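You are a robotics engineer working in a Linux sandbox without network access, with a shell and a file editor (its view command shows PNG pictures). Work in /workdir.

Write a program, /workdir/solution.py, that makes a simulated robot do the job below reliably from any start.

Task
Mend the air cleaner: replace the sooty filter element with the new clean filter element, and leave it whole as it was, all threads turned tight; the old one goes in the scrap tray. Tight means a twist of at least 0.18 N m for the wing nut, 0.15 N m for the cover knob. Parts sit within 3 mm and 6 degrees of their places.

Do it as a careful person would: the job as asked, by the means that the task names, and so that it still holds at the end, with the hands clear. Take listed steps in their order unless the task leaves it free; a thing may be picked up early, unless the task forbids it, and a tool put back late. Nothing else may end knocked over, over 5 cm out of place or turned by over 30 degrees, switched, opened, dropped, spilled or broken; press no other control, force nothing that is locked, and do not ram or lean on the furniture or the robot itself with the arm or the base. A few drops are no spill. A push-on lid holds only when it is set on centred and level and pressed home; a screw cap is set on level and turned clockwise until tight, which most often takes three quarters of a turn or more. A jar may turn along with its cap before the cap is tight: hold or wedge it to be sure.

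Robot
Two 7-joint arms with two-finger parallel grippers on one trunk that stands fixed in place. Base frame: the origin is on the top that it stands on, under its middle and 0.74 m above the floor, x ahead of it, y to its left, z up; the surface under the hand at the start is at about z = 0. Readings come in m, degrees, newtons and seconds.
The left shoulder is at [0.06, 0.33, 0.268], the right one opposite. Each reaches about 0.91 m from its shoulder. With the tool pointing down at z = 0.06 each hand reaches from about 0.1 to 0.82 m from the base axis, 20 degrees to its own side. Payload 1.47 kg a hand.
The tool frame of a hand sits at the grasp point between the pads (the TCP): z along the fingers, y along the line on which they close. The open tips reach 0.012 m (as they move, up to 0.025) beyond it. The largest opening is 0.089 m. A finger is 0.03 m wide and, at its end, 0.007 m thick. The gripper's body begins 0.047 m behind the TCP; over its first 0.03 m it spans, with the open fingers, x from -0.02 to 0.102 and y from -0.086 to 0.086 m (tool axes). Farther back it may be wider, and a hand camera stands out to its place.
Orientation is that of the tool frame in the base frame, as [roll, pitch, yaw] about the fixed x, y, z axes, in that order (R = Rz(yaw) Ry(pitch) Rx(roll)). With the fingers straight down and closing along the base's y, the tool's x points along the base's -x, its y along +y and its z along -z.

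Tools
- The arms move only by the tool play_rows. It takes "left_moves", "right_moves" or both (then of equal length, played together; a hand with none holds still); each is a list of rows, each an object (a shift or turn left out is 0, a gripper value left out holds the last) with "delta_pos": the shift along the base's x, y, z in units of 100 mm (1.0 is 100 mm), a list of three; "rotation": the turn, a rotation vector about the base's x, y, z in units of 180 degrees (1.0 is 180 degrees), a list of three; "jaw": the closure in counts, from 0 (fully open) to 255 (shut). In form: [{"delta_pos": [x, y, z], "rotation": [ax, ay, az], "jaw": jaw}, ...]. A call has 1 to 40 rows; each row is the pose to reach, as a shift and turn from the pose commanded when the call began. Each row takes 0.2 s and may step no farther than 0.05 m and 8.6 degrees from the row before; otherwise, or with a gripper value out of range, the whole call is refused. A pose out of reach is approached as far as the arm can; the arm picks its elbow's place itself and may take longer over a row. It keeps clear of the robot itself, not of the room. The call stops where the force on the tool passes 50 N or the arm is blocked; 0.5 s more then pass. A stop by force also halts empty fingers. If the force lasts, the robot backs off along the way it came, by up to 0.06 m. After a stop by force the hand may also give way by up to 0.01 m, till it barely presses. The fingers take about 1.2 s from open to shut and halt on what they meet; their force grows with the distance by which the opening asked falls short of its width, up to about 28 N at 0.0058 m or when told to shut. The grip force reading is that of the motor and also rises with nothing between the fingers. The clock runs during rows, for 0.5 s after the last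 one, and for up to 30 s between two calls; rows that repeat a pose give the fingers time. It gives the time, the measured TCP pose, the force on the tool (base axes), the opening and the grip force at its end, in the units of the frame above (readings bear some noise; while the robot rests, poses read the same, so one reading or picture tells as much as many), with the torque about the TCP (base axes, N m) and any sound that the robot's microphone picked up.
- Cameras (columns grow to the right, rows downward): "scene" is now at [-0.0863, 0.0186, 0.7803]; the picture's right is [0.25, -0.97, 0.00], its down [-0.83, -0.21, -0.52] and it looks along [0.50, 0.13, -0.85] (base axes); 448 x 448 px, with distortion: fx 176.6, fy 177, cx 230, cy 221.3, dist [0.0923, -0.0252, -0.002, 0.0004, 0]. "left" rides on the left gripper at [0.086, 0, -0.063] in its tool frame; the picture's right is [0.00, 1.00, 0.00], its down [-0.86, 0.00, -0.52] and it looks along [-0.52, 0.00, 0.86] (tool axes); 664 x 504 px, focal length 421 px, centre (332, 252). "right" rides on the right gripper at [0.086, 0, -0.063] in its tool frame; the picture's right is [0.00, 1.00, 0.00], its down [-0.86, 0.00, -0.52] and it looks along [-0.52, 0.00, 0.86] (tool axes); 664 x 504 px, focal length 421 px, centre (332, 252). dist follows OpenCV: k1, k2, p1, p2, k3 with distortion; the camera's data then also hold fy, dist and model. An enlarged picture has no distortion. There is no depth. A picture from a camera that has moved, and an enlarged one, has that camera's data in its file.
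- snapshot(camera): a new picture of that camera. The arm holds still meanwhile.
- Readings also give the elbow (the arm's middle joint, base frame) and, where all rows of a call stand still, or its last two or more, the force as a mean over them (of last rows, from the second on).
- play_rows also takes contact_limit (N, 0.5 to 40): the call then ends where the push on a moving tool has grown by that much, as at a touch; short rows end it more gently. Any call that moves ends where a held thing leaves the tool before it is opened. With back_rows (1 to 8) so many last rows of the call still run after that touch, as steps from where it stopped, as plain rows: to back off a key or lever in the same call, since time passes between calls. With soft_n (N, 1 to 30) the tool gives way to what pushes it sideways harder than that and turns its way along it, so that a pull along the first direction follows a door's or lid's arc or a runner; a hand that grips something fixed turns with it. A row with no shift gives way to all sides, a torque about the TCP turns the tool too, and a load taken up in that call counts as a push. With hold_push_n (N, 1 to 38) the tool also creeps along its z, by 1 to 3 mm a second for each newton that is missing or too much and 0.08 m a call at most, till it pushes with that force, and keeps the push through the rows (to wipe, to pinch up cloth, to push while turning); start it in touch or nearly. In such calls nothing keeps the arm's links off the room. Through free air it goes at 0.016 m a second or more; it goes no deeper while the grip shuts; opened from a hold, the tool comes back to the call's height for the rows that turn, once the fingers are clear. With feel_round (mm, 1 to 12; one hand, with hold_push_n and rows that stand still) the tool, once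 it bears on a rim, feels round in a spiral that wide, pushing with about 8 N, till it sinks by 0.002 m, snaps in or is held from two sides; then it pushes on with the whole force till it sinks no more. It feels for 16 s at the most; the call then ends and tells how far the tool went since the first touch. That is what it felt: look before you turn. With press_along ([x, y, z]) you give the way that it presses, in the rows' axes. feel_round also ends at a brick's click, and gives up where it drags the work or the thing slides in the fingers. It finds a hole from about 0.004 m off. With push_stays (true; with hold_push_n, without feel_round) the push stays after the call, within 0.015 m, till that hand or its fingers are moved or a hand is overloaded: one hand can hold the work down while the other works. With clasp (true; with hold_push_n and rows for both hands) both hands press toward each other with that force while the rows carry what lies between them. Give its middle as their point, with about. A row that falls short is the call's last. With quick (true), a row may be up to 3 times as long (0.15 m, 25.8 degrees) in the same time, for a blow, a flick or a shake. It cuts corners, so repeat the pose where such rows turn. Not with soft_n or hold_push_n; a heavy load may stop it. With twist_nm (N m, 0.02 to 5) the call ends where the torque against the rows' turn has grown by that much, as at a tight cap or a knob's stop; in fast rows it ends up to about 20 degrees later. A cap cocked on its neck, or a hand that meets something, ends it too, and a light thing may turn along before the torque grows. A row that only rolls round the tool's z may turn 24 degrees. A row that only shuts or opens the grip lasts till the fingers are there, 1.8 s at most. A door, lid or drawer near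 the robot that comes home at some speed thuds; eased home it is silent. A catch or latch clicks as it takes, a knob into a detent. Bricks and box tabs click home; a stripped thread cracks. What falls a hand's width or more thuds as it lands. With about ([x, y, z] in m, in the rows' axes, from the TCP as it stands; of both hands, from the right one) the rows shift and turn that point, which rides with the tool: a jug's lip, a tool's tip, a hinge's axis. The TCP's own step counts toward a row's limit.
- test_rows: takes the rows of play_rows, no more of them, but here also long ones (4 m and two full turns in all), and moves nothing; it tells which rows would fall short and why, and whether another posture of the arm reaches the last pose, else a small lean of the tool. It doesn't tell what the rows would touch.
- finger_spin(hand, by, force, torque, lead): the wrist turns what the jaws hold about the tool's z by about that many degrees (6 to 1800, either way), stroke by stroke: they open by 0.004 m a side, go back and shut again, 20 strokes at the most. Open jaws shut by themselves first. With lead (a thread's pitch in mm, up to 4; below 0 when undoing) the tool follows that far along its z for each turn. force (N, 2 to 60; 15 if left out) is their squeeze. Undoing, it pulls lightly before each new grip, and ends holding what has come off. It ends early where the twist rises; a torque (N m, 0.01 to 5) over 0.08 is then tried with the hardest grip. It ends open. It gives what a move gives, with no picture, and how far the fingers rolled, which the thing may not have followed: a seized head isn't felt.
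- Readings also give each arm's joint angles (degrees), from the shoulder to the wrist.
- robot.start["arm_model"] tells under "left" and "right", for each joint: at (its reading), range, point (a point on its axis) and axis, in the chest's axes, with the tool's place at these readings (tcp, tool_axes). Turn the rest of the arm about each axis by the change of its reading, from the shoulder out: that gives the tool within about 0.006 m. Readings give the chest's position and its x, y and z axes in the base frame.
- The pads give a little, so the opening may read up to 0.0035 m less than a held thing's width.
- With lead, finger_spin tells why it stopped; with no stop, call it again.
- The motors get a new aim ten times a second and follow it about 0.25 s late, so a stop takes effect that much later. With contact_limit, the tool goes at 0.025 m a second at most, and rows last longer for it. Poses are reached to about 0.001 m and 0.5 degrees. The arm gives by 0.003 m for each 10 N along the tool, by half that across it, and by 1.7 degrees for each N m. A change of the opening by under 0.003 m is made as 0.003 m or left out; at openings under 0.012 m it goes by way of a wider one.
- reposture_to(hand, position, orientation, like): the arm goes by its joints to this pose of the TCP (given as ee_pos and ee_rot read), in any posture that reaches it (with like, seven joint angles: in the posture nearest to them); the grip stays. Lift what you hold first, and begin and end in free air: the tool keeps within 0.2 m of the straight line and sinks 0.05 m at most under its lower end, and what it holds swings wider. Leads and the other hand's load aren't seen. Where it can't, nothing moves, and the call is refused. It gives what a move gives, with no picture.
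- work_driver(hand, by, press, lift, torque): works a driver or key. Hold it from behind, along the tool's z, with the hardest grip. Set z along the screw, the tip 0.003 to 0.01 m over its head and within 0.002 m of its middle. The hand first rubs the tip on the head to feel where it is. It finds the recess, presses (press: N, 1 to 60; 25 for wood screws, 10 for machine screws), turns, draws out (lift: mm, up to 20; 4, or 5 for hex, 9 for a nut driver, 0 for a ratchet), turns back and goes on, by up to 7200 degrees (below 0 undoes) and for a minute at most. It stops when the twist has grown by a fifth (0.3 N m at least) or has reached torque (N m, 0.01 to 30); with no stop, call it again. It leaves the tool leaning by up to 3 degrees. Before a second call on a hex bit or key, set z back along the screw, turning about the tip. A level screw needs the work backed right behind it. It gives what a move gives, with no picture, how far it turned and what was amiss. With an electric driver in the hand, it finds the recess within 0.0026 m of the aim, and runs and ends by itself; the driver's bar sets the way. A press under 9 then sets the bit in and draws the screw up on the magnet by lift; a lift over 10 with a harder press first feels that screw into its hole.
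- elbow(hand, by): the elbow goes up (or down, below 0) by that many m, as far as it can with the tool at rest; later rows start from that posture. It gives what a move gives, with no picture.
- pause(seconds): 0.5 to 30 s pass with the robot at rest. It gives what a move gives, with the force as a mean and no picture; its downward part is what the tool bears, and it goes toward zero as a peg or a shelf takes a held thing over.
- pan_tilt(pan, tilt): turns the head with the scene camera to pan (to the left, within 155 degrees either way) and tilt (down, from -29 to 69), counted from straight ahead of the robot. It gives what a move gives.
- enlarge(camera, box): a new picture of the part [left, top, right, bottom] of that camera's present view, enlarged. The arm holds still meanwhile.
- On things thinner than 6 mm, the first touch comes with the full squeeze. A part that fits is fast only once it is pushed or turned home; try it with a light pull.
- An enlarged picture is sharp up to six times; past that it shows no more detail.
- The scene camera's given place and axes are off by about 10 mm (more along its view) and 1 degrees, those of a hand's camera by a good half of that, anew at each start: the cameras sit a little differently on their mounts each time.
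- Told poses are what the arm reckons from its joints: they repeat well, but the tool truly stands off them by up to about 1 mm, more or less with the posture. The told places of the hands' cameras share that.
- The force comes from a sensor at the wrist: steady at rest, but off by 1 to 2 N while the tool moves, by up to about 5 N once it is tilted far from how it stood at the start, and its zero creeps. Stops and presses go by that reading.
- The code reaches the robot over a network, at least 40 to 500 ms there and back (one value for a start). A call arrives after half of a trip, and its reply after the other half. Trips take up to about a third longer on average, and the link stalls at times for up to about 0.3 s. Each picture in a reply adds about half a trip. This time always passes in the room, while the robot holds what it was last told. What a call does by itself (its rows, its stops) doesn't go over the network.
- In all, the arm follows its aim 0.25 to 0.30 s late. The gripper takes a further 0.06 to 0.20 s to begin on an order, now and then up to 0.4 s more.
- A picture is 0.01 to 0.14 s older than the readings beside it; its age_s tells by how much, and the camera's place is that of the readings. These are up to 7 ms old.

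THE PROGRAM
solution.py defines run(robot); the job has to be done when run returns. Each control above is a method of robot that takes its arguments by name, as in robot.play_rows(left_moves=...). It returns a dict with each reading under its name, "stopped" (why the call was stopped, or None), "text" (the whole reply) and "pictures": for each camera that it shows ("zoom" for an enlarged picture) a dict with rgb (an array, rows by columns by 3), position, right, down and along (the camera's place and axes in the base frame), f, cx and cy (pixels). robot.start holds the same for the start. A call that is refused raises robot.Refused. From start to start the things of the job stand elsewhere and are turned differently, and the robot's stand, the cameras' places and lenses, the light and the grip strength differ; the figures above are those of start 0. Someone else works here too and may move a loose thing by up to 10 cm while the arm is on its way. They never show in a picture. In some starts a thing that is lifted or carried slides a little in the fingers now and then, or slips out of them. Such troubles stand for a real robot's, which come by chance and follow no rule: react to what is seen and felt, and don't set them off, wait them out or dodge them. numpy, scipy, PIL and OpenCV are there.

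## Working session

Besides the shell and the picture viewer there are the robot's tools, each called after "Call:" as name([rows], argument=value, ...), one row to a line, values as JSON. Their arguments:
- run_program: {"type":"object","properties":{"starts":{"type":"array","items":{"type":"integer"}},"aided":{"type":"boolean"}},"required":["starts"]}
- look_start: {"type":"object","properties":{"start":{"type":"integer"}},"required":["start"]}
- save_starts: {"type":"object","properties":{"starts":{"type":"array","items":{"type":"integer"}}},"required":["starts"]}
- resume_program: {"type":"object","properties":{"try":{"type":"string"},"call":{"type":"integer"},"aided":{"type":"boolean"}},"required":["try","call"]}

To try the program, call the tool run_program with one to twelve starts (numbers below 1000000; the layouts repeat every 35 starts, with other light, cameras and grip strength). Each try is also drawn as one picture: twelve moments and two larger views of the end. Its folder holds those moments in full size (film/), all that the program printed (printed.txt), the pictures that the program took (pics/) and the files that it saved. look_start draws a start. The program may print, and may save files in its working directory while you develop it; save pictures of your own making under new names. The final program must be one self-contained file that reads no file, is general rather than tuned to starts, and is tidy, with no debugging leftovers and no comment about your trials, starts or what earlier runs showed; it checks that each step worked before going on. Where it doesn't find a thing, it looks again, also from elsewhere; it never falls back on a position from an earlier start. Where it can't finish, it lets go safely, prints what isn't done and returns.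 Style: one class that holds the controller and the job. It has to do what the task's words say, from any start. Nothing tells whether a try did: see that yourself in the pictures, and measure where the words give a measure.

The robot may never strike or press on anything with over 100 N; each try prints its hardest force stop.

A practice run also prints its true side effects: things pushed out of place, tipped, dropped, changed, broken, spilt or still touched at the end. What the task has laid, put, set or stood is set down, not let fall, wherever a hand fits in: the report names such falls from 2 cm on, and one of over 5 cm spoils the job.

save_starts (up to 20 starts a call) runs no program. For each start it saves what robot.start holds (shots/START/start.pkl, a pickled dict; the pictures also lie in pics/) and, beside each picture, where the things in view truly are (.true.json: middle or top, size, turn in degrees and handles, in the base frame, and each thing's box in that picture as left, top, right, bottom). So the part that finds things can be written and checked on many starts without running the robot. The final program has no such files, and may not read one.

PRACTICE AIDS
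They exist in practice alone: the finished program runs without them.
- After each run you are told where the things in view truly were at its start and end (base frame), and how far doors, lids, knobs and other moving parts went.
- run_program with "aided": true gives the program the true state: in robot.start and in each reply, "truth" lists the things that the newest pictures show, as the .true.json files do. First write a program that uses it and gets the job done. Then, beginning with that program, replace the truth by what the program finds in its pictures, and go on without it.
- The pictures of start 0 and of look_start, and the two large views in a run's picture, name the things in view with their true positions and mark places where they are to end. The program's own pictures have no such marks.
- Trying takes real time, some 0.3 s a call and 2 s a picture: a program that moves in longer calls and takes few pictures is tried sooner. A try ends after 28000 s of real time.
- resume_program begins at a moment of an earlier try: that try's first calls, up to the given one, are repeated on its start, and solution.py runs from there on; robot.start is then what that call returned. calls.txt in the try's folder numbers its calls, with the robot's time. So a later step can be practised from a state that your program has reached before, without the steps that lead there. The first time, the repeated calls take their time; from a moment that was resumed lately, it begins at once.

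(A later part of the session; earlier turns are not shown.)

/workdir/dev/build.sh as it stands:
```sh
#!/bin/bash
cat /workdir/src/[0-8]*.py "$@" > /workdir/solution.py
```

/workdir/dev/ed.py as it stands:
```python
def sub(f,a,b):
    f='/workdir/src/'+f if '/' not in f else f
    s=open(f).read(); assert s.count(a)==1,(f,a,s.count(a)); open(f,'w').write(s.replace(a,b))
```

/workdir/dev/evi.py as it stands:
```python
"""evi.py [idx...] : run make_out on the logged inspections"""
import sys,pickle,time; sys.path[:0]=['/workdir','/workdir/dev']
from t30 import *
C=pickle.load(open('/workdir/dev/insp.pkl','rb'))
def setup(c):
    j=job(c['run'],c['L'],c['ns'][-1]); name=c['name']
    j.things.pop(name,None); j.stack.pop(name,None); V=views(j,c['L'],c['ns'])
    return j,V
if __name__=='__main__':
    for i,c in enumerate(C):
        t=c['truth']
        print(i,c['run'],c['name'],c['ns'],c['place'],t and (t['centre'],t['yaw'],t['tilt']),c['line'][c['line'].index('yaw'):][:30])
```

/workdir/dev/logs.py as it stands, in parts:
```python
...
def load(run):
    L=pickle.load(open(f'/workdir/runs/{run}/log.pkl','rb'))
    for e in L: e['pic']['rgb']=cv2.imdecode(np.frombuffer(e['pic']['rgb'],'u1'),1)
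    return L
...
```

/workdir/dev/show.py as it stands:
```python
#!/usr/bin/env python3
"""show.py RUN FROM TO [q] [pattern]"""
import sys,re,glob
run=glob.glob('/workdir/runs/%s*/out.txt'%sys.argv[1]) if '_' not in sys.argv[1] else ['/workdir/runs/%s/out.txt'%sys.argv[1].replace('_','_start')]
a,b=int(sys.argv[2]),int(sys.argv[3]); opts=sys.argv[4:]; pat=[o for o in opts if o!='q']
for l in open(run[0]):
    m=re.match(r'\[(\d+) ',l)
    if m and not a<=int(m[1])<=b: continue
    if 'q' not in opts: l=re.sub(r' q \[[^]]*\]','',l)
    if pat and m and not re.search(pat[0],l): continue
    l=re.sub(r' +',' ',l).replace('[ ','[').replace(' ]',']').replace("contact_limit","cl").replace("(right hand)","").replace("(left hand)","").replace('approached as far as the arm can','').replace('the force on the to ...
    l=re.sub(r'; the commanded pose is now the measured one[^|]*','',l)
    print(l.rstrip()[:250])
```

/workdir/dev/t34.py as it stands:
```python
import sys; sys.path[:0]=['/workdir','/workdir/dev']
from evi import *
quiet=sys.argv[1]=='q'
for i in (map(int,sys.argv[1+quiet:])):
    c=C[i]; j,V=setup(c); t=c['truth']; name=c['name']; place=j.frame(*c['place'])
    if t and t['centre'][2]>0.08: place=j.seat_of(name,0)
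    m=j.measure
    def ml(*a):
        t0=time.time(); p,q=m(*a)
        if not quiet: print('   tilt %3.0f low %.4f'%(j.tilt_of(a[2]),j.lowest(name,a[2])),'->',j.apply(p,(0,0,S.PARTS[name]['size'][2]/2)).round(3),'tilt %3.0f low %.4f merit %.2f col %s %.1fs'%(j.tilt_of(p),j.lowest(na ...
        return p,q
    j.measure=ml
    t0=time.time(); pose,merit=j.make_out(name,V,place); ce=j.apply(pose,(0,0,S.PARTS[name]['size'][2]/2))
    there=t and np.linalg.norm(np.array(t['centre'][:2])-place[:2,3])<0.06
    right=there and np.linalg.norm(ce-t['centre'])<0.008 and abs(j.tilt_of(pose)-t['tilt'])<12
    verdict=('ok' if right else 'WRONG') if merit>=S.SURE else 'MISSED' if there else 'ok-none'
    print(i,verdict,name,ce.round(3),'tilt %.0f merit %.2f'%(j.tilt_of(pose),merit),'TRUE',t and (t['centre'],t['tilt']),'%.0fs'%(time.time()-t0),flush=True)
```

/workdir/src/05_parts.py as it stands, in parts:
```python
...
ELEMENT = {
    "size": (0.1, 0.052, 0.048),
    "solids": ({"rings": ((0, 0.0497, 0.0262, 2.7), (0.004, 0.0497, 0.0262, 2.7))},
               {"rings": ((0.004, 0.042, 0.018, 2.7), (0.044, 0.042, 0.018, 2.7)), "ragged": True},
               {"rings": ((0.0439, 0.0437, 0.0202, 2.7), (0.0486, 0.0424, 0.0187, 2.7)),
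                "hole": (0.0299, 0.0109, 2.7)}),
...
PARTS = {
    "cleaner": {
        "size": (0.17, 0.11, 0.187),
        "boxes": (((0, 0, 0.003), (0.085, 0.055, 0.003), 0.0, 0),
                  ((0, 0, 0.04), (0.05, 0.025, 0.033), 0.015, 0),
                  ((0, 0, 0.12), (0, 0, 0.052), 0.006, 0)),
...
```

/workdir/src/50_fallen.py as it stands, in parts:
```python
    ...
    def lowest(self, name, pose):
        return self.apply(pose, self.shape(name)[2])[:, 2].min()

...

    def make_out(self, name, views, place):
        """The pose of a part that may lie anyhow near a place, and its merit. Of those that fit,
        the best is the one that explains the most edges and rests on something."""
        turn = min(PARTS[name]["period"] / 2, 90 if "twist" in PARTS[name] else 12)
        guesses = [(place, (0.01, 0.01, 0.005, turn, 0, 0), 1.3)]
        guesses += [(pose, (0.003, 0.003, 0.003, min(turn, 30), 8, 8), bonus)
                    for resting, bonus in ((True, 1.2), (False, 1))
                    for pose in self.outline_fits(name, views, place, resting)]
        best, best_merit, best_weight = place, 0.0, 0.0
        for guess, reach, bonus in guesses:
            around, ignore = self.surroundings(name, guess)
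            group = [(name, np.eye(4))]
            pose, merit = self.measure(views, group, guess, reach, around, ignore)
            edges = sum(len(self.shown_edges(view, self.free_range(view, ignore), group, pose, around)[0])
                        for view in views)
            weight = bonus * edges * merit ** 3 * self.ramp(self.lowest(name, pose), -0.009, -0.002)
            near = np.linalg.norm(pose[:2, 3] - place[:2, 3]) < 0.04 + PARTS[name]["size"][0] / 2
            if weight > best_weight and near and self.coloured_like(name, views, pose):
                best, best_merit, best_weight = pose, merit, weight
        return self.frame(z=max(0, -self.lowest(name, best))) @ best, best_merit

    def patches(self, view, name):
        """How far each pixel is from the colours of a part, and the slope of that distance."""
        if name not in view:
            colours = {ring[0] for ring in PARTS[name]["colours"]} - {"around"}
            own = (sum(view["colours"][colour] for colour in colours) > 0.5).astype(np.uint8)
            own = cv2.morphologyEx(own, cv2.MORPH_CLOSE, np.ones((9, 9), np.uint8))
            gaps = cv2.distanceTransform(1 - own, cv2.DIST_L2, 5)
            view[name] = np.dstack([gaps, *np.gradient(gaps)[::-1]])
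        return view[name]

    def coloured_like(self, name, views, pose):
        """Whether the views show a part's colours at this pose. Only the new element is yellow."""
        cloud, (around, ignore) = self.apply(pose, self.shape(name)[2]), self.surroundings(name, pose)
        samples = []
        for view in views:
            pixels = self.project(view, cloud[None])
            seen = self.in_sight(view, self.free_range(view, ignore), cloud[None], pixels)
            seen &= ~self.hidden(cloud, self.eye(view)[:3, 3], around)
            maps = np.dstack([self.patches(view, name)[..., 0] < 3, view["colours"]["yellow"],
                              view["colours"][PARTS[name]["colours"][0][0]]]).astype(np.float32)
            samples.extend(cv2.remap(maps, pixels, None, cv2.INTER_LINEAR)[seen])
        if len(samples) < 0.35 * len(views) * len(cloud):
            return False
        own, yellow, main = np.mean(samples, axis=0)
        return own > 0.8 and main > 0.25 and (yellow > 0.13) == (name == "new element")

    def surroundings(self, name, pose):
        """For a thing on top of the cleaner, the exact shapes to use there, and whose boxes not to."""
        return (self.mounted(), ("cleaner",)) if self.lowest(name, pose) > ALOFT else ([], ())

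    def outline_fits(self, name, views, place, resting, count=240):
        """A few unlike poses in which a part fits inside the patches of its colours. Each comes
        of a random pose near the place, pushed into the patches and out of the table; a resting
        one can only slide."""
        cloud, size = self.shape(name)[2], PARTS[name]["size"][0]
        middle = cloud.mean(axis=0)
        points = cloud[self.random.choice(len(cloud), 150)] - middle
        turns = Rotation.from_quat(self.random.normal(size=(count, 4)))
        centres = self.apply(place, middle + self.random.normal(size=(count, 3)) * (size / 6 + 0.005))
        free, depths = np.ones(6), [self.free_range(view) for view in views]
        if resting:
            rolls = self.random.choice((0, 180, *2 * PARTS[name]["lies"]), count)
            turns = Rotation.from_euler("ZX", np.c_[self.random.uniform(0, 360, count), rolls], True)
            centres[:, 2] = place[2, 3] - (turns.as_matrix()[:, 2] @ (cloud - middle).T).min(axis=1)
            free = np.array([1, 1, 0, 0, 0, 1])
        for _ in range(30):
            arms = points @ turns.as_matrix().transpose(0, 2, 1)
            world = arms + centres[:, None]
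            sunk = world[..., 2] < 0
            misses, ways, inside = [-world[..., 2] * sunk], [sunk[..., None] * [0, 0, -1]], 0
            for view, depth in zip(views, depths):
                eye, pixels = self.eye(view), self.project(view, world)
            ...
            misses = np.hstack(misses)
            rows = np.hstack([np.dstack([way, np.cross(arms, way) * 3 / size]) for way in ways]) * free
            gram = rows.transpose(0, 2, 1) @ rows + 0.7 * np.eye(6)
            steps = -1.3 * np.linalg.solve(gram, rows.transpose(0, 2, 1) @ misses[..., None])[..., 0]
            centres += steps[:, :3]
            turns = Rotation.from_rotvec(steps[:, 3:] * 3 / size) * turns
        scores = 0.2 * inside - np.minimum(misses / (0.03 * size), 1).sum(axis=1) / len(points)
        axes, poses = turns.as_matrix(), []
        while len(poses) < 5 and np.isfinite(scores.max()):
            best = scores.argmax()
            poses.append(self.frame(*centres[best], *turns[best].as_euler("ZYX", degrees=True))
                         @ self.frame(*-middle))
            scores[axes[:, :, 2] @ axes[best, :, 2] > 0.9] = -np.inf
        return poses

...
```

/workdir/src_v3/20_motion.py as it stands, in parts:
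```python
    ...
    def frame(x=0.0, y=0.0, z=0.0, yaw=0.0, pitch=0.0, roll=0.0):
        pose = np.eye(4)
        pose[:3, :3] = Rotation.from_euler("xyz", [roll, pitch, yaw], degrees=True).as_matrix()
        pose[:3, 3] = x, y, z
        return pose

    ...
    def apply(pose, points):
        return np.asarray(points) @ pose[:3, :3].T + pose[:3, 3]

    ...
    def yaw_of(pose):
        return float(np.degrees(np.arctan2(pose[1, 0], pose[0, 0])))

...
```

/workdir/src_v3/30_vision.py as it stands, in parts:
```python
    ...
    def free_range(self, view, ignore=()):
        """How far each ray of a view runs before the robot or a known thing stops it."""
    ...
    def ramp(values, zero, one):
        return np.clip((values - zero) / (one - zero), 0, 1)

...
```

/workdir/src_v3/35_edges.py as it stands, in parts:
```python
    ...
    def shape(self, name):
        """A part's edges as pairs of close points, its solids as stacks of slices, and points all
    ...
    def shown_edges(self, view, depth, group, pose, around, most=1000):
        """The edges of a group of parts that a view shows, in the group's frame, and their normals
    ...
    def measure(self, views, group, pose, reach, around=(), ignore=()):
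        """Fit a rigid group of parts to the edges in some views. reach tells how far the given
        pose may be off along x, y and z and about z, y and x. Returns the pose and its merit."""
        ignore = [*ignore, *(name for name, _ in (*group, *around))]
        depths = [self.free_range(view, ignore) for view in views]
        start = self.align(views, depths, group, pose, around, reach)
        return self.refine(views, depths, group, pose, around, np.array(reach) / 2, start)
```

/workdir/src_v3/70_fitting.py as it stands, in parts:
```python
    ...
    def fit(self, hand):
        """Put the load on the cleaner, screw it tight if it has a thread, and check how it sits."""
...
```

```bash
cat /tmp/bash_jobs.1000/f7d663e3d785/stderr | tail; cat /tmp/bash_jobs.1000/f7d663e3d785/stdout | awk '$2!="ok" || /merit 0\.[0-5]/ || !/tilt 0 /'
```

```text
1 WRONG plate [ 0.117 -0.158  0.007] tilt 178 merit 0.78 TRUE ([0.116, -0.157, 0.01], 163) 7s
2 WRONG plate [ 0.117 -0.159  0.007] tilt 176 merit 0.78 TRUE ([0.116, -0.157, 0.01], 163) 7s
4 ok-none nut [ 0.362 -0.21   0.011] tilt 5 merit 0.16 TRUE None 12s
7 ok-none knob [-0.106 -0.246  0.01 ] tilt 0 merit 0.00 TRUE ([0.169, -0.177, 0.009], 180) 9s
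8 ok knob [ 0.169 -0.176  0.01 ] tilt 179 merit 0.70 TRUE ([0.169, -0.177, 0.009], 180) 9s
9 ok sleeve [-0.016  0.115  0.029] tilt 90 merit 0.79 TRUE ([-0.016, 0.115, 0.028], 90) 12s
12 ok cover [ 0.099 -0.088  0.036] tilt 91 merit 0.79 TRUE ([0.099, -0.088, 0.036], 91) 11s
14 ok knob [0.149 0.008 0.01 ] tilt 180 merit 0.62 TRUE ([0.149, 0.008, 0.009], 180) 9s
17 ok cover [ 0.101 -0.122  0.132] tilt 6 merit 0.73 TRUE ([0.1, -0.121, 0.132], 6) 15s
21 ok old element [ 0.168 -0.242  0.027] tilt 5 merit 0.87 TRUE ([0.168, -0.241, 0.027], 5) 12s
25 ok-none old element [0.516 0.442 0.024] tilt 0 merit 0.00 TRUE ([0.266, 0.147, 0.024], 0) 14s
26 ok old element [0.266 0.147 0.024] tilt 1 merit 0.85 TRUE ([0.266, 0.147, 0.024], 0) 12s
28 ok sleeve [ 0.234 -0.123  0.029] tilt 90 merit 0.77 TRUE ([0.234, -0.123, 0.028], 90) 14s
30 ok nut [ 0.22  -0.054  0.007] tilt 98 merit 0.48 TRUE ([0.22, -0.054, 0.007], 96) 11s
31 ok nut [ 0.222 -0.11   0.007] tilt 96 merit 0.51 TRUE ([0.221, -0.11, 0.007], 96) 11s
32 ok nut [ 0.223 -0.113  0.007] tilt 97 merit 0.50 TRUE ([0.223, -0.112, 0.007], 96) 11s
35 ok cover [0.233 0.127 0.047] tilt 2 merit 0.81 TRUE ([0.233, 0.127, 0.047], 2) 13s
36 ok plate [0.085 0.085 0.132] tilt 0 merit 0.59 TRUE ([0.085, 0.085, 0.133], 0) 15s
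37 ok-none old element [0.226 0.222 0.037] tilt 45 merit 0.20 TRUE ([0.443, 0.294, 0.027], 99) 13s
38 ok old element [0.443 0.294 0.027] tilt 99 merit 0.72 TRUE ([0.443, 0.294, 0.027], 99) 11s
39 ok old element [ 0.025 -0.545  0.023] tilt 99 merit 0.71 TRUE ([0.025, -0.545, 0.023], 99) 13s
40 ok old element [ 0.025 -0.545  0.023] tilt 98 merit 0.73 TRUE ([0.025, -0.545, 0.023], 99) 13s
41 ok old element [ 0.025 -0.542  0.024] tilt 98 merit 0.74 TRUE ([0.025, -0.542, 0.023], 99) 14s
42 ok old element [ 0.017 -0.545  0.024] tilt 98 merit 0.68 TRUE ([0.017, -0.545, 0.023], 99) 14s
43 ok old element [-0.006 -0.484  0.023] tilt 98 merit 0.74 TRUE ([-0.006, -0.485, 0.023], 99) 12s
44 ok old element [-0.006 -0.485  0.023] tilt 98 merit 0.73 TRUE ([-0.006, -0.485, 0.023], 99) 14s
45 ok-none nut [ 0.317 -0.26   0.01 ] tilt 3 merit 0.07 TRUE None 13s
46 ok nut [ 0.05  -0.17   0.153] tilt 0 merit 0.59 TRUE ([0.05, -0.17, 0.153], 0) 15s
49 ok-none knob [0.442 0.215 0.01 ] tilt 0 merit 0.00 TRUE ([0.793, 0.096, -0.728], 47) 11s
50 ok-none knob [0.64  0.235 0.01 ] tilt 0 merit 0.00 TRUE ([0.793, 0.096, -0.728], 47) 11s
51 ok-none knob [-0.197  0.472  0.01 ] tilt 0 merit 0.00 TRUE ([0.793, 0.096, -0.728], 47) 13s
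52 ok-none knob [-0.371  0.442  0.01 ] tilt 0 merit 0.00 TRUE ([0.793, 0.096, -0.728], 47) 14s
55 ok old element [0.202 0.299 0.042] tilt 20 merit 0.62 TRUE ([0.204, 0.299, 0.045], 23) 15s
57 ok knob [0.398 0.078 0.01 ] tilt 179 merit 0.63 TRUE ([0.398, 0.079, 0.009], 180) 10s
58 ok cover [0.399 0.179 0.127] tilt 2 merit 0.85 TRUE ([0.4, 0.178, 0.128], 3) 17s
61 ok knob [ 0.425 -0.068  0.01 ] tilt 180 merit 0.66 TRUE ([0.425, -0.069, 0.009], 180) 12s
62 ok knob [0.342 0.031 0.014] tilt 50 merit 0.79 TRUE ([0.341, 0.031, 0.012], 50) 10s
63 ok knob [0.341 0.031 0.014] tilt 50 merit 0.70 TRUE ([0.341, 0.031, 0.012], 50) 12s
64 MISSED knob [0.348 0.026 0.016] tilt 92 merit 0.34 TRUE ([0.341, 0.031, 0.012], 50) 13s
65 ok knob [0.343 0.032 0.013] tilt 42 merit 0.41 TRUE ([0.341, 0.031, 0.012], 47) 12s
66 ok-none knob [0.655 0.619 0.01 ] tilt 0 merit 0.00 TRUE ([0.341, 0.031, 0.012], 47) 10s
67 ok-none knob [0.709 0.448 0.01 ] tilt 0 merit 0.00 TRUE ([0.341, 0.031, 0.012], 47) 14s
68 ok-none knob [0.655 0.568 0.01 ] tilt 0 merit 0.00 TRUE ([0.341, 0.031, 0.012], 47) 8s
72 ok-none cover [-0.061 -0.279  0.044] tilt 0 merit 0.00 TRUE ([0.198, 0.261, 0.036], 91) 8s
73 ok cover [0.197 0.262 0.036] tilt 90 merit 0.69 TRUE ([0.198, 0.261, 0.036], 91) 12s
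76 MISSED knob [0.179 0.017 0.018] tilt 167 merit 0.28 TRUE ([0.18, 0.014, 0.016], 90) 12s
77 ok-none knob [ 0.044 -0.009  0.016] tilt 91 merit 0.31 TRUE ([0.18, 0.014, 0.016], 90) 9s
78 ok-none knob [-0.209  0.436  0.01 ] tilt 0 merit 0.00 TRUE ([0.18, 0.014, 0.016], 90) 11s
79 ok-none knob [-0.392  0.448  0.01 ] tilt 0 merit 0.00 TRUE ([0.18, 0.014, 0.016], 90) 11s
80 ok-none knob [-0.308  0.46   0.01 ] tilt 0 merit 0.00 TRUE ([0.18, 0.014, 0.016], 90) 11s
82 MISSED plate [0.406 0.214 0.038] tilt 88 merit 0.23 TRUE ([0.394, 0.228, 0.007], 180) 8s
83 WRONG plate [0.394 0.228 0.016] tilt 0 merit 0.56 TRUE ([0.394, 0.228, 0.007], 180) 9s
90 ok-none knob [0.524 0.131 0.01 ] tilt 0 merit 0.00 TRUE ([0.352, -0.324, 0.009], 0) 8s
94 ok-none new element [-0.15  -0.523  0.024] tilt 0 merit 0.00 TRUE ([0.115, -0.008, -0.717], 99) 12s
```

```bash
cd /workdir; OMP_NUM_THREADS=1 python3 dev/t34.py 64 76 1 & OMP_NUM_THREADS=1 python3 dev/t34.py 83 82 2 > /tmp/o2; wait; cat /tmp/o2; python3 - <<'EOF'
import pickle
C=pickle.load(open('/workdir/dev/insp.pkl','rb'))
for i in (1,83,6,8,64): print(C[i]['truth'])
EOF
```

```text
   tilt   0 low 0.0000 -> [0.343 0.029 0.003] tilt   0 low -0.0072 merit 0.28 col False 0.8s
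   tilt  49 low -0.0000 -> [0.344 0.028 0.018] tilt  48 low 0.0041 merit 0.24 col True 0.6s
   tilt  49 low -0.0000 -> [0.343 0.031 0.013] tilt  42 low -0.0002 merit 0.31 col True 0.6s
   tilt   0 low 0.0000 -> [0.343 0.03  0.011] tilt   9 low -0.0000 merit 0.29 col True 0.6s
   tilt 180 low 0.0000 -> [0.343 0.03  0.008] tilt 177 low -0.0026 merit 0.26 col True 0.6s
   tilt  90 low 0.0000 -> [0.343 0.027 0.015] tilt  94 low -0.0013 merit 0.29 col True 0.7s
   tilt 143 low -0.0012 -> [0.343 0.03  0.015] tilt 145 low -0.0009 merit 0.26 col True 0.7s
   tilt 101 low -0.0000 -> [0.343 0.028 0.015] tilt 111 low -0.0023 merit 0.26 col True 0.8s
   tilt 126 low -0.0027 -> [0.346 0.034 0.017] tilt 125 low -0.0007 merit 0.32 col True 0.8s
   tilt  90 low -0.0029 -> [0.348 0.026 0.015] tilt  92 low -0.0011 merit 0.34 col True 0.8s
   tilt  71 low -0.0028 -> [0.345 0.03  0.013] tilt  78 low -0.0030 merit 0.17 col True 0.8s
64 MISSED knob [0.348 0.026 0.016] tilt 92 merit 0.34 TRUE ([0.341, 0.031, 0.012], 50) 14s
   tilt   0 low 0.0000 -> [0.179 0.017 0.01 ] tilt   0 low 0.0000 merit 0.35 col False 0.9s
   tilt  90 low -0.0000 -> [0.18  0.016 0.016] tilt  91 low -0.0004 merit 0.64 col False 0.8s
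   tilt  90 low 0.0000 -> [0.18  0.021 0.016] tilt  89 low -0.0003 merit 0.49 col False 0.7s
   tilt   0 low 0.0000 -> [0.181 0.018 0.009] tilt   3 low -0.0014 merit 0.32 col False 0.6s
   tilt  49 low 0.0000 -> [0.182 0.021 0.013] tilt  46 low 0.0003 merit 0.35 col False 0.5s
   tilt  49 low -0.0000 -> [0.182 0.015 0.014] tilt  48 low 0.0005 merit 0.32 col False 0.5s
   tilt  57 low -0.0026 -> [0.18  0.021 0.013] tilt  46 low 0.0002 merit 0.33 col False 0.5s
   tilt 161 low 0.0011 -> [0.179 0.017 0.018] tilt 167 low 0.0047 merit 0.28 col True 0.5s
   tilt  93 low -0.0025 -> [0.18  0.016 0.016] tilt  91 low -0.0004 merit 0.64 col False 0.5s
   tilt  88 low -0.0002 -> [0.18  0.02  0.015] tilt  83 low -0.0008 merit 0.34 col False 0.6s
   tilt  50 low -0.0015 -> [0.178 0.018 0.012] tilt  43 low -0.0010 merit 0.37 col False 0.5s
76 MISSED knob [0.179 0.017 0.018] tilt 167 merit 0.28 TRUE ([0.18, 0.014, 0.016], 90) 13s
   tilt   0 low -0.0002 -> [ 0.117 -0.159  0.011] tilt   0 low 0.0038 merit 0.35 col True 0.4s
   tilt 180 low 0.0000 -> [ 0.117 -0.158  0.007] tilt 178 low -0.0003 merit 0.78 col True 0.4s
   tilt   0 low -0.0000 -> [ 0.121 -0.166  0.006] tilt   1 low -0.0007 merit 0.13 col True 0.4s
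   tilt  56 low -0.0018 -> [ 0.128 -0.153  0.035] tilt  53 low 0.0028 merit 0.24 col True 0.6s
   tilt  80 low -0.0013 -> [ 0.124 -0.154  0.031] tilt  71 low -0.0047 merit 0.11 col True 0.7s
   tilt 137 low -0.0001 -> [ 0.115 -0.158  0.016] tilt 140 low 0.0012 merit 0.58 col True 0.5s
   tilt 108 low -0.0001 -> [ 0.116 -0.157  0.024] tilt 109 low 0.0004 merit 0.20 col True 0.4s
   tilt  24 low -0.0038 -> [ 0.119 -0.16   0.023] tilt  14 low 0.0049 merit 0.43 col True 0.5s
1 WRONG plate [ 0.117 -0.158  0.007] tilt 178 merit 0.78 TRUE ([0.116, -0.157, 0.01], 163) 8s
   tilt   0 low -0.0002 -> [0.394 0.228 0.016] tilt   0 low 0.0098 merit 0.56 col True 0.9s
   tilt 180 low 0.0000 -> [0.392 0.239 0.007] tilt 177 low 0.0003 merit 0.27 col True 0.6s
   tilt   0 low 0.0000 -> [0.393 0.231 0.013] tilt   9 low -0.0009 merit 0.33 col True 0.7s
   tilt 101 low -0.0006 -> [0.415 0.228 0.024] tilt 100 low -0.0012 merit 0.18 col True 0.8s
   tilt 155 low -0.0022 -> [0.396 0.235 0.013] tilt 157 low -0.0014 merit 0.24 col True 0.6s
   tilt  74 low -0.0010 -> [0.408 0.231 0.025] tilt  72 low -0.0015 merit 0.14 col True 0.8s
   tilt  29 low -0.0002 -> [0.392 0.24  0.027] tilt  31 low -0.0037 merit 0.23 col True 0.7s
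   tilt  43 low -0.0020 -> [0.4   0.238 0.022] tilt  40 low -0.0000 merit 0.28 col True 0.7s
83 WRONG plate [0.394 0.228 0.016] tilt 0 merit 0.56 TRUE ([0.394, 0.228, 0.007], 180) 10s
   tilt   0 low -0.0002 -> [0.394 0.228 0.016] tilt   0 low 0.0095 merit 0.58 col False 0.7s
   tilt 180 low 0.0000 -> [0.398 0.269 0.006] tilt 180 low -0.0001 merit 0.06 col True 0.6s
   tilt   0 low 0.0000 -> [0.394 0.227 0.011] tilt  10 low -0.0038 merit 0.34 col False 0.6s
   tilt 119 low -0.0018 -> [0.4   0.227 0.032] tilt 117 low -0.0039 merit 0.05 col True 0.7s
   tilt  90 low -0.0041 -> [0.406 0.214 0.038] tilt  88 low 0.0003 merit 0.23 col True 0.7s
   tilt  66 low -0.0015 -> [0.41  0.226 0.027] tilt  62 low 0.0000 merit 0.21 col True 0.7s
   tilt 137 low -0.0011 -> [0.398 0.254 0.023] tilt 136 low 0.0005 merit 0.10 col True 0.6s
   tilt  67 low -0.0016 -> [0.396 0.24  0.031] tilt  66 low -0.0003 merit 0.06 col True 0.6s
82 MISSED plate [0.406 0.214 0.038] tilt 88 merit 0.23 TRUE ([0.394, 0.228, 0.007], 180) 10s
   tilt   0 low -0.0002 -> [ 0.117 -0.159  0.014] tilt   0 low 0.0071 merit 0.34 col True 0.7s
   tilt 180 low 0.0000 -> [ 0.117 -0.159  0.006] tilt 176 low -0.0016 merit 0.78 col True 0.6s
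   tilt   0 low 0.0000 -> [ 0.117 -0.159  0.009] tilt   5 low -0.0005 merit 0.42 col True 0.7s
   tilt 125 low -0.0024 -> [ 0.118 -0.151  0.023] tilt 127 low -0.0005 merit 0.57 col True 0.6s
   tilt  52 low -0.0025 -> [ 0.124 -0.151  0.028] tilt  45 low 0.0028 merit 0.41 col True 1.0s
   tilt  81 low -0.0015 -> [ 0.127 -0.145  0.031] tilt  75 low -0.0053 merit 0.25 col True 0.9s
   tilt  24 low -0.0036 -> [ 0.119 -0.157  0.019] tilt  17 low 0.0032 merit 0.60 col True 0.9s
   tilt  98 low -0.0016 -> [ 0.116 -0.151  0.036] tilt  93 low 0.0016 merit 0.35 col True 0.7s
2 WRONG plate [ 0.117 -0.159  0.007] tilt 176 merit 0.78 TRUE ([0.116, -0.157, 0.01], 163) 11s
{'name': 'filter plate', 'centre': [0.116, -0.157, 0.01], 'size': [0.1, 0.052, 0.013], 'yaw': 110.0, 'tilt': 163, 'foot_top_z': [-0.009, 0.028]}
{'name': 'filter plate', 'centre': [0.394, 0.228, 0.007], 'size': [0.1, 0.052, 0.013], 'yaw': 100.0, 'tilt': 180, 'foot_top_z': [0.0, 0.013]}
{'name': 'filter plate', 'centre': [0.208, 0.483, 0.007], 'size': [0.1, 0.052, 0.013], 'yaw': 134.0, 'tilt': 0, 'foot_top_z': [0.0, 0.013]}
{'name': 'cover knob', 'centre': [0.169, -0.177, 0.009], 'size': [0.034, 0.031, 0.018], 'yaw': 39.0, 'tilt': 180, 'foot_top_z': [0.0, 0.018]}
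{'name': 'cover knob', 'centre': [0.341, 0.031, 0.012], 'size': [0.034, 0.031, 0.018], 'yaw': -90.0, 'tilt': 50, 'foot_top_z': [-0.011, 0.035]}
```

```bash
cd /workdir; cat > /tmp/e.py <<'EOF'
import sys; sys.path.insert(0,'/workdir/dev')
from ed import sub
s=open('/workdir/src/50_fallen.py').read()
a=s.index('    def make_out'); b=s.index('    def patches')
s=s[:a]+'''    def guesses(self, name, views, place):
        """Poses in which a part may lie near a place, each with the frame in which it is to be
        fitted, the reach of that fit, and how likely it is."""
        part = PARTS[name]
        turn, height = 120 if "twist" in part else 12, part["size"][2]
        for pose, likely in ((place, 1.4), (place @ self.frame(z=height, roll=180), 1.2)):
            yield pose, pose, (0.011, 0.011, 0.005, min(turn, part["period"] / 2), 0, 0), likely
        for roll in (0, 180, *part["lies"]):
            for pose in self.outline_fits(name, views, place, roll)[:2]:
                base = self.frame(*self.apply(pose, (0, 0, height / 2)), self.yaw_of(pose))
                yield pose, base, (0.005, 0.005, 0.003, turn, 0, 6), 1.2
        for pose in self.outline_fits(name, views, place):
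            yield pose, pose, (0.003, 0.003, 0.003, min(turn, 30), 8, 8), 1.0

    def make_out(self, name, views, place):
        """The pose of a part that may lie anyhow near a place, and its merit. Of those that fit,
        the best is the one that explains the most edges without sinking into the table."""
        best, best_merit, best_weight = place, 0.0, 0.0
        for guess, base, reach, likely in self.guesses(name, views, place):
            (around, ignore), lie = self.surroundings(name, guess), np.linalg.inv(base) @ guess
            base, merit = self.measure(views, [(name, lie)], base, reach, around, ignore)
            edges = sum(len(self.shown_edges(view, self.free_range(view, ignore), [(name, lie)],
                                             base, around)[0]) for view in views)
            pose = base @ lie
            weight = likely * edges * merit ** 3 * self.ramp(self.lowest(name, pose), -0.009, -0.002)
            near = np.linalg.norm(pose[:2, 3] - place[:2, 3]) < 0.04 + PARTS[name]["size"][0] / 2
            if weight > best_weight and near and self.coloured_like(name, views, pose):
                best, best_merit, best_weight = pose, merit, weight
        return self.frame(z=max(0, -self.lowest(name, best))) @ best, best_merit

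'''+s[b:]
open('/workdir/src/50_fallen.py','w').write(s)
sub('50_fallen.py','''    def outline_fits(self, name, views, place, resting, count=240):
        """A few unlike poses in which a part fits inside the patches of its colours. Each comes
        of a random pose near the place, pushed into the patches and out of the table; a resting
        one can only slide."""
        cloud, size = self.shape(name)[2], PARTS[name]["size"][0]
''','''    def outline_fits(self, name, views, place, roll=None):
        """A few unlike poses in which a part fits inside the patches of its colours. Each comes
        of a random pose near the place, pushed into the patches and out of the table. With a
        roll, the part rests on the table that way and can only slide."""
        cloud, size, count = self.shape(name)[2], PARTS[name]["size"][0], 240 if roll is None else 50
''')
sub('50_fallen.py','''        if resting:
            rolls = self.random.choice((0, 180, *2 * PARTS[name]["lies"]), count)
            turns = Rotation.from_euler("ZX", np.c_[self.random.uniform(0, 360, count), rolls], True)
''','''        if roll is not None:
            turns = Rotation.from_euler("ZX", self.random.uniform((0, roll), (360, roll), (count, 2)), True)
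''')
sub('50_fallen.py','while len(poses) < 5 and','while len(poses) < 4 and')
sub('50_fallen.py','''        return own > 0.8 and main > 0.25 and (yellow > 0.13) == (name == "new element")''','''        clean = yellow > 0.13 and PARTS[name] is ELEMENT
        return own > 0.8 and main > 0.25 and clean == (name == "new element")''')
EOF
python3 /tmp/e.py; dev/build.sh >/dev/null
OMP_NUM_THREADS=1 python3 dev/t34.py q 1 2 8 9 14 15 17 22 30 31 32 33 36 38 46 55 >/tmp/o1 & OMP_NUM_THREADS=1 python3 dev/t34.py q 57 58 61 62 63 64 65 73 75 76 77 82 83 91 92 99 > /tmp/o2; wait; sort -n /tmp/o1 /tmp/o2 | cut -c1-110
```

```text
1 WRONG plate [ 0.118 -0.158  0.007] tilt 180 merit 0.79 TRUE ([0.116, -0.157, 0.01], 163) 8s
2 WRONG plate [ 0.117 -0.159  0.007] tilt 180 merit 0.72 TRUE ([0.116, -0.157, 0.01], 163) 9s
8 ok knob [ 0.169 -0.176  0.01 ] tilt 180 merit 0.68 TRUE ([0.169, -0.177, 0.009], 180) 11s
9 ok sleeve [-0.016  0.115  0.029] tilt 90 merit 0.79 TRUE ([-0.016, 0.115, 0.028], 90) 11s
14 ok knob [0.149 0.008 0.01 ] tilt 180 merit 0.63 TRUE ([0.149, 0.008, 0.009], 180) 13s
15 ok knob [0.225 0.226 0.01 ] tilt 0 merit 0.81 TRUE ([0.225, 0.226, 0.009], 0) 10s
17 ok cover [ 0.099 -0.122  0.132] tilt 7 merit 0.49 TRUE ([0.1, -0.121, 0.132], 6) 11s
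22 ok old element [0.266 0.15  0.024] tilt 0 merit 0.85 TRUE ([0.266, 0.15, 0.024], 0) 10s
30 ok nut [ 0.22  -0.054  0.007] tilt 97 merit 0.48 TRUE ([0.22, -0.054, 0.007], 96) 12s
31 ok nut [ 0.222 -0.11   0.007] tilt 95 merit 0.51 TRUE ([0.221, -0.11, 0.007], 96) 12s
32 ok nut [ 0.223 -0.112  0.007] tilt 96 merit 0.40 TRUE ([0.223, -0.112, 0.007], 96) 11s
33 ok nut [ 0.23  -0.127  0.01 ] tilt 0 merit 0.67 TRUE ([0.23, -0.128, 0.01], 0) 10s
36 ok plate [0.085 0.085 0.132] tilt 0 merit 0.59 TRUE ([0.085, 0.085, 0.133], 0) 10s
38 ok old element [0.443 0.294 0.027] tilt 99 merit 0.73 TRUE ([0.443, 0.294, 0.027], 99) 10s
46 ok nut [ 0.05  -0.17   0.153] tilt 0 merit 0.59 TRUE ([0.05, -0.17, 0.153], 0) 14s
55 MISSED old element [0.2   0.304 0.031] tilt 0 merit 0.32 TRUE ([0.204, 0.299, 0.045], 23) 10s
57 ok knob [0.398 0.079 0.01 ] tilt 180 merit 0.62 TRUE ([0.398, 0.079, 0.009], 180) 11s
58 ok cover [0.399 0.179 0.127] tilt 2 merit 0.71 TRUE ([0.4, 0.178, 0.128], 3) 11s
61 ok knob [ 0.425 -0.068  0.01 ] tilt 180 merit 0.66 TRUE ([0.425, -0.069, 0.009], 180) 13s
62 ok knob [0.341 0.031 0.014] tilt 51 merit 0.80 TRUE ([0.341, 0.031, 0.012], 50) 9s
63 ok knob [0.341 0.03  0.014] tilt 51 merit 0.81 TRUE ([0.341, 0.031, 0.012], 50) 12s
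64 ok knob [0.341 0.03  0.014] tilt 50 merit 0.79 TRUE ([0.341, 0.031, 0.012], 50) 12s
65 ok knob [0.341 0.031 0.013] tilt 48 merit 0.57 TRUE ([0.341, 0.031, 0.012], 47) 13s
73 ok cover [0.197 0.262 0.036] tilt 90 merit 0.69 TRUE ([0.198, 0.261, 0.036], 91) 11s
75 ok knob [ 0.226 -0.028  0.01 ] tilt 0 merit 0.89 TRUE ([0.227, -0.029, 0.009], 0) 12s
76 ok knob [0.18  0.016 0.016] tilt 91 merit 0.66 TRUE ([0.18, 0.014, 0.016], 90) 13s
77 ok-none knob [ 0.045 -0.02   0.019] tilt 104 merit 0.24 TRUE ([0.18, 0.014, 0.016], 90) 11s
82 WRONG plate [0.394 0.228 0.016] tilt 0 merit 0.58 TRUE ([0.394, 0.228, 0.007], 180) 7s
83 WRONG plate [0.396 0.228 0.009] tilt 168 merit 0.81 TRUE ([0.394, 0.228, 0.007], 180) 9s
91 ok knob [ 0.352 -0.324  0.01 ] tilt 0 merit 0.87 TRUE ([0.352, -0.324, 0.009], 0) 13s
92 ok plate [ 0.257 -0.386  0.007] tilt 0 merit 0.95 TRUE ([0.257, -0.386, 0.007], 0) 9s
99 ok knob [0.199 0.062 0.01 ] tilt 0 merit 0.91 TRUE ([0.2, 0.061, 0.009], 0) 12s
```

```bash
cd /workdir; python3 dev/show.py 034_34 300 345 | cut -c1-220
```

```text
[300 611 917] play r 14 [0.4514 -0.5106 0.262 -180.] w 0.0561 12.4 F [0.3 0. -0.6] Tz 0.02
[301 612 918] play r 1 [0.4507 -0.5098 0.2602 -179.9] w 0.0561 12.2 F [0.5 -0.1 -0.5] Tz 0.01
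[301 612 918] approach right 48 -> 16 7.8s
[303 614 920] look 32 right [0.4507 -0.5098 0.2602 -179.9 -0.1 0.]
[303 614 927] measure sleeve shift [0.8 -0.2 -0.8 -0.1 0.2 0.] merit 0.83 err [-0. 0.4 0.4 -1.] tilt 1 6.7s
[303 614 927] SET DOWN sleeve tilt 0 [0.451 -0.51 0.05 -179.941 -0.206 -0.]
[304 619 932] play r 1 [0.4507 -0.5098 0.2602 -179.9] w 0.0561 12.8 F [0.5 -0.1 -0.5] Tz 0.02
[305 620 934] play r 5 [0.4501 -0.5103 0.0848 179.7] w 0.0561 12.4 F [0.6 0. -0.3] Tz 0.02
[306 623 938] play r 8 {'cl': 4} [0.4504 -0.5099 0.0553 179.7] w 0.0561 12.1 F [0.3 0. -0.3] Tz 0.02
[307 624 941] play r 6 {'cl': 3} [0.4507 -0.5103 0.0503 179.7] w 0.0561 12.2 F [0.2 0.2 0.3] Tz 0.03 stopped in row 5 : TOUCH; the commanded pose now lies on the row's line, as far along as the tool got
[308 626 942] play r 1 [0.4507 -0.5103 0.0503 179.7] w 0.0756 0.2 F [0.2 0.1 -0.2] Tz 0.02
[309 627 943] play r 3 [0.4506 -0.5102 0.086 179.7] w 0.0756 0.0 F [0.5 -0.1 -0.3] Tz 0.01
[310 628 944] play r 2 [0.4505 -0.5104 0.1304 179.7] w 0.0756 0.0 F [0.3 -0.1 -0.6] Tz 0.02
[310 628 944] SET DOWN -> True
[312 630 946] look 33 right [0.4505 -0.5105 0.1301 179.7 -0.1 0.1]
[312 630 947] measure sleeve shift [0.5 -0.2 0.5 -0.1 0. 0.] merit 0.96 err [-0.5 -0.2 0.5 -0.1] 0.7s
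[313 637 960] play r 6 [0.4504 -0.5098 0.3703 179.7] w 0.0756 0.1 F [-0.2 -0.3 -0.3] Tz 0.02
[314 638 961] play r 2 [0.4503 -0.5097 0.3697 179.7] w 0.0756 0.1 F [0.3 0. -0.4] Tz 0.02
[315 644 968] repo r 0 [0.0689 0.0769 0.3701 173.7] w 0.0756 0.2 F [0.1 0.3 0.] Tz 0.07
[316 644 972] test every row is in reach
[317 649 974] play r 6 [0.0679 0.0765 0.1381 173.9] w 0.0756 0.0 F [0. 0.2 0.2] Tz 0.05
[317 649 974] approach right 14 -> 6 26.2s
[318 650 975] play r 1 [0.0681 0.0765 0.1382 173.8] w 0.0584 0.0 F [-0.1 0.1 0.3] Tz 0.04
[320 652 977] look 34 right [0.0681 0.0765 0.1382 173.8 -60. 0.1]
[320 652 978] measure new element shift [14.5 -2.6 0.1 6.7 0. 0.] merit 0.85 err [0.6 -0.1 0.1 -0.3] 0.6s
[321 652 984] test every row is in reach
[322 656 986] play r 2 [0.0564 0.0874 0.1384 -179.] w 0.0584 0.0 F [-0.2 0.1 0.] Tz 0.04
[322 656 986] approach right 14 -> 6 7.6s
[323 657 986] play r 1 [0.0557 0.0868 0.1384 -179.] w 0.0584 0.0 F [0.3 0.2 0.1] Tz 0.06
[325 658 988] look 35 right [0.0558 0.0869 0.1384 -179. -60. -0.]
[325 658 991] measure new element shift [0.2 -0.1 0.2 -0.1 0. 0.] merit 0.81 err [0.4 -0. 0.2 -0.4] 2.1s
[325 658 991] LINE UP right new element (array([0.055, 0.086, 0.058, -179.365, -60. , -0.]), 'span 0.0400 price 5.0 after 0')
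[326 660 992] play r 1 [0.0551 0.0858 0.1383 -179.5] w 0.0584 0.0 F [0. 0.1 0.2] Tz 0.05
[327 661 993] play r 1 [0.0554 0.0866 0.1027 -179.4] w 0.0584 0.1 F [0.3 0.4 -0.2] Tz 0.07
[328 664 996] play r 9 {'cl': 6} [0.0553 0.0866 0.0583 -179.5] w 0.0584 0.1 F [0.1 0.2 -0.2] Tz 0.06
[329 666 998] play r 1 [0.0553 0.0865 0.0581 -179.4] w 0.0337 28.3 F [0. 0.4 0.2] Tz 0.09
[330 668 1001] play r 8 [0.0553 0.0864 0.1387 -179.5] w 0.0337 27.6 F [-0.1 0.4 -1.] Tz 0.07
[330 668 1001] TAKE right new element True
[333 682 1028] SLIPPED in play_rows
[334 683 1030] play r 1 [0.0553 0.0863 0.4144 -179.5] w 0.0564 0.0 F [0.1 0.3 0.1] Tz 0.07
[335 685 1031] play r 3 [0.0558 0.0862 0.4498 -179.5] w 0.0564 0.1 F [0.1 0.2 0.] Tz 0.04
[336 686 1032] play r 1 [0.0558 0.0861 0.4543 -179.6] w 0.0564 0.0 F [0. 0.4 0.1] Tz 0.08
[336 686 1032] FIND new element
[337 686 1040] test every row is in reach
[338 690 1041] play r 2 [0.101 0.1223 0.5053 174.2] w 0.0564 0.1 F [0.1 -0.2 0.1] Tz 0.01
[339 694 1045] play r 17 [0.0539 0.1517 0.4821 75.8] w 0.0564 0.0 F [0.4 0. -0.4] Tz 0.02
[340 696 1046] play r 4 [0.0099 0.1154 0.34 89.9] w 0.0564 0.0 F [0.6 -0.1 -0.3] Tz 0.02
[340 696 1046] approach right 48 -> 13 13.9s
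[342 697 1048] look 36 right [0.0094 0.1157 0.3403 89.9 0.1 -0.]
[342 697 1049] search new element 1 [-0.2822 -0.2141 0. 150.] 0.13 err [-397.2 -206.1 749. -16.] tilt 99 0.4s
[343 697 1050] test every row is in reach
[344 699 1051] play r 1 [0.0094 0.1157 0.3799 89.8] w 0.0564 0.0 F [0.6 0. -0.5] Tz 0.02
[345 703 1054] play r 16 [0.1124 0.026 0.3793 -30.] w 0.0564 0.1 F [0.4 0.2 -0.2] Tz 0.02
[345 703 1054] approach right 48 -> 46 5.5s
GAVE UP the new element is not to be found
Not finished: the new element is not to be found. Not put in place: old element, new element, sleeve, plate, nut, cover, knob.
```

```bash
cd /workdir; cat > /tmp/e.py <<'EOF'
import sys; sys.path.insert(0,'/workdir/dev')
from ed import sub
s=open('/workdir/src/50_fallen.py').read()
a=s.index('    def make_out'); b=s.index('    def patches')
s=s[:a]+'''    def weigh(self, name, views, place, guess, base, reach, likely):
        """Fit a guess. Returns its weight, which is greatest if it explains many edges without
        sinking into the table, its merit and its pose."""
        (around, ignore), lie = self.surroundings(name, guess), np.linalg.inv(base) @ guess
        base, merit = self.measure(views, [(name, lie)], base, reach, around, ignore)
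        pose = base @ lie
        near = np.linalg.norm(pose[:2, 3] - place[:2, 3]) < 0.04 + PARTS[name]["size"][0] / 2
        if not near or not self.coloured_like(name, views, pose):
            return 0.0, 0.0, place
        edges = sum(len(self.shown_edges(view, self.free_range(view, ignore), [(name, lie)],
                                         base, around)[0]) for view in views)
        return likely * edges * merit ** 3 * self.ramp(self.lowest(name, pose), -0.009, -0.002), merit, pose

    def make_out(self, name, views, place):
        """The pose of a part that may lie anyhow near a place, and its merit."""
        fits = [self.weigh(name, views, place, *guess) for guess in self.guesses(name, views, place)]
        for _ in range(2):
            pose = max(fits, key=lambda fit: fit[0])[2]
            fits.append(self.weigh(name, views, place, pose, pose, (0.003, 0.003, 0.003, 5, 12, 12), 1.0))
        _, merit, pose = max(fits, key=lambda fit: fit[0])
        return self.frame(z=max(0, -self.lowest(name, pose))) @ pose, merit

'''+s[b:]
open('/workdir/src/50_fallen.py','w').write(s)
sub('50_fallen.py','while len(poses) < 4 and','while len(poses) < 5 and')
EOF
python3 /tmp/e.py; dev/build.sh >/dev/null
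OMP_NUM_THREADS=1 python3 dev/t34.py q 17 55 21 32 >/tmp/o1 & OMP_NUM_THREADS=1 python3 dev/t34.py q 58 65 83 35 > /tmp/o2; wait; sort -n /tmp/o1 /tmp/o2 | cut -c1-110
```

```text
17 ok cover [ 0.1   -0.122  0.132] tilt 6 merit 0.73 TRUE ([0.1, -0.121, 0.132], 6) 15s
21 ok old element [ 0.168 -0.242  0.027] tilt 5 merit 0.87 TRUE ([0.168, -0.241, 0.027], 5) 15s
32 ok nut [ 0.223 -0.113  0.007] tilt 96 merit 0.49 TRUE ([0.223, -0.112, 0.007], 96) 14s
35 ok cover [0.233 0.127 0.047] tilt 2 merit 0.81 TRUE ([0.233, 0.127, 0.047], 2) 14s
55 MISSED old element [0.2   0.304 0.031] tilt 0 merit 0.32 TRUE ([0.204, 0.299, 0.045], 23) 14s
58 ok cover [0.399 0.178 0.128] tilt 2 merit 0.86 TRUE ([0.4, 0.178, 0.128], 3) 14s
65 ok knob [0.341 0.031 0.013] tilt 47 merit 0.78 TRUE ([0.341, 0.031, 0.012], 47) 16s
83 WRONG plate [0.396 0.228 0.009] tilt 168 merit 0.81 TRUE ([0.394, 0.228, 0.007], 180) 12s
```

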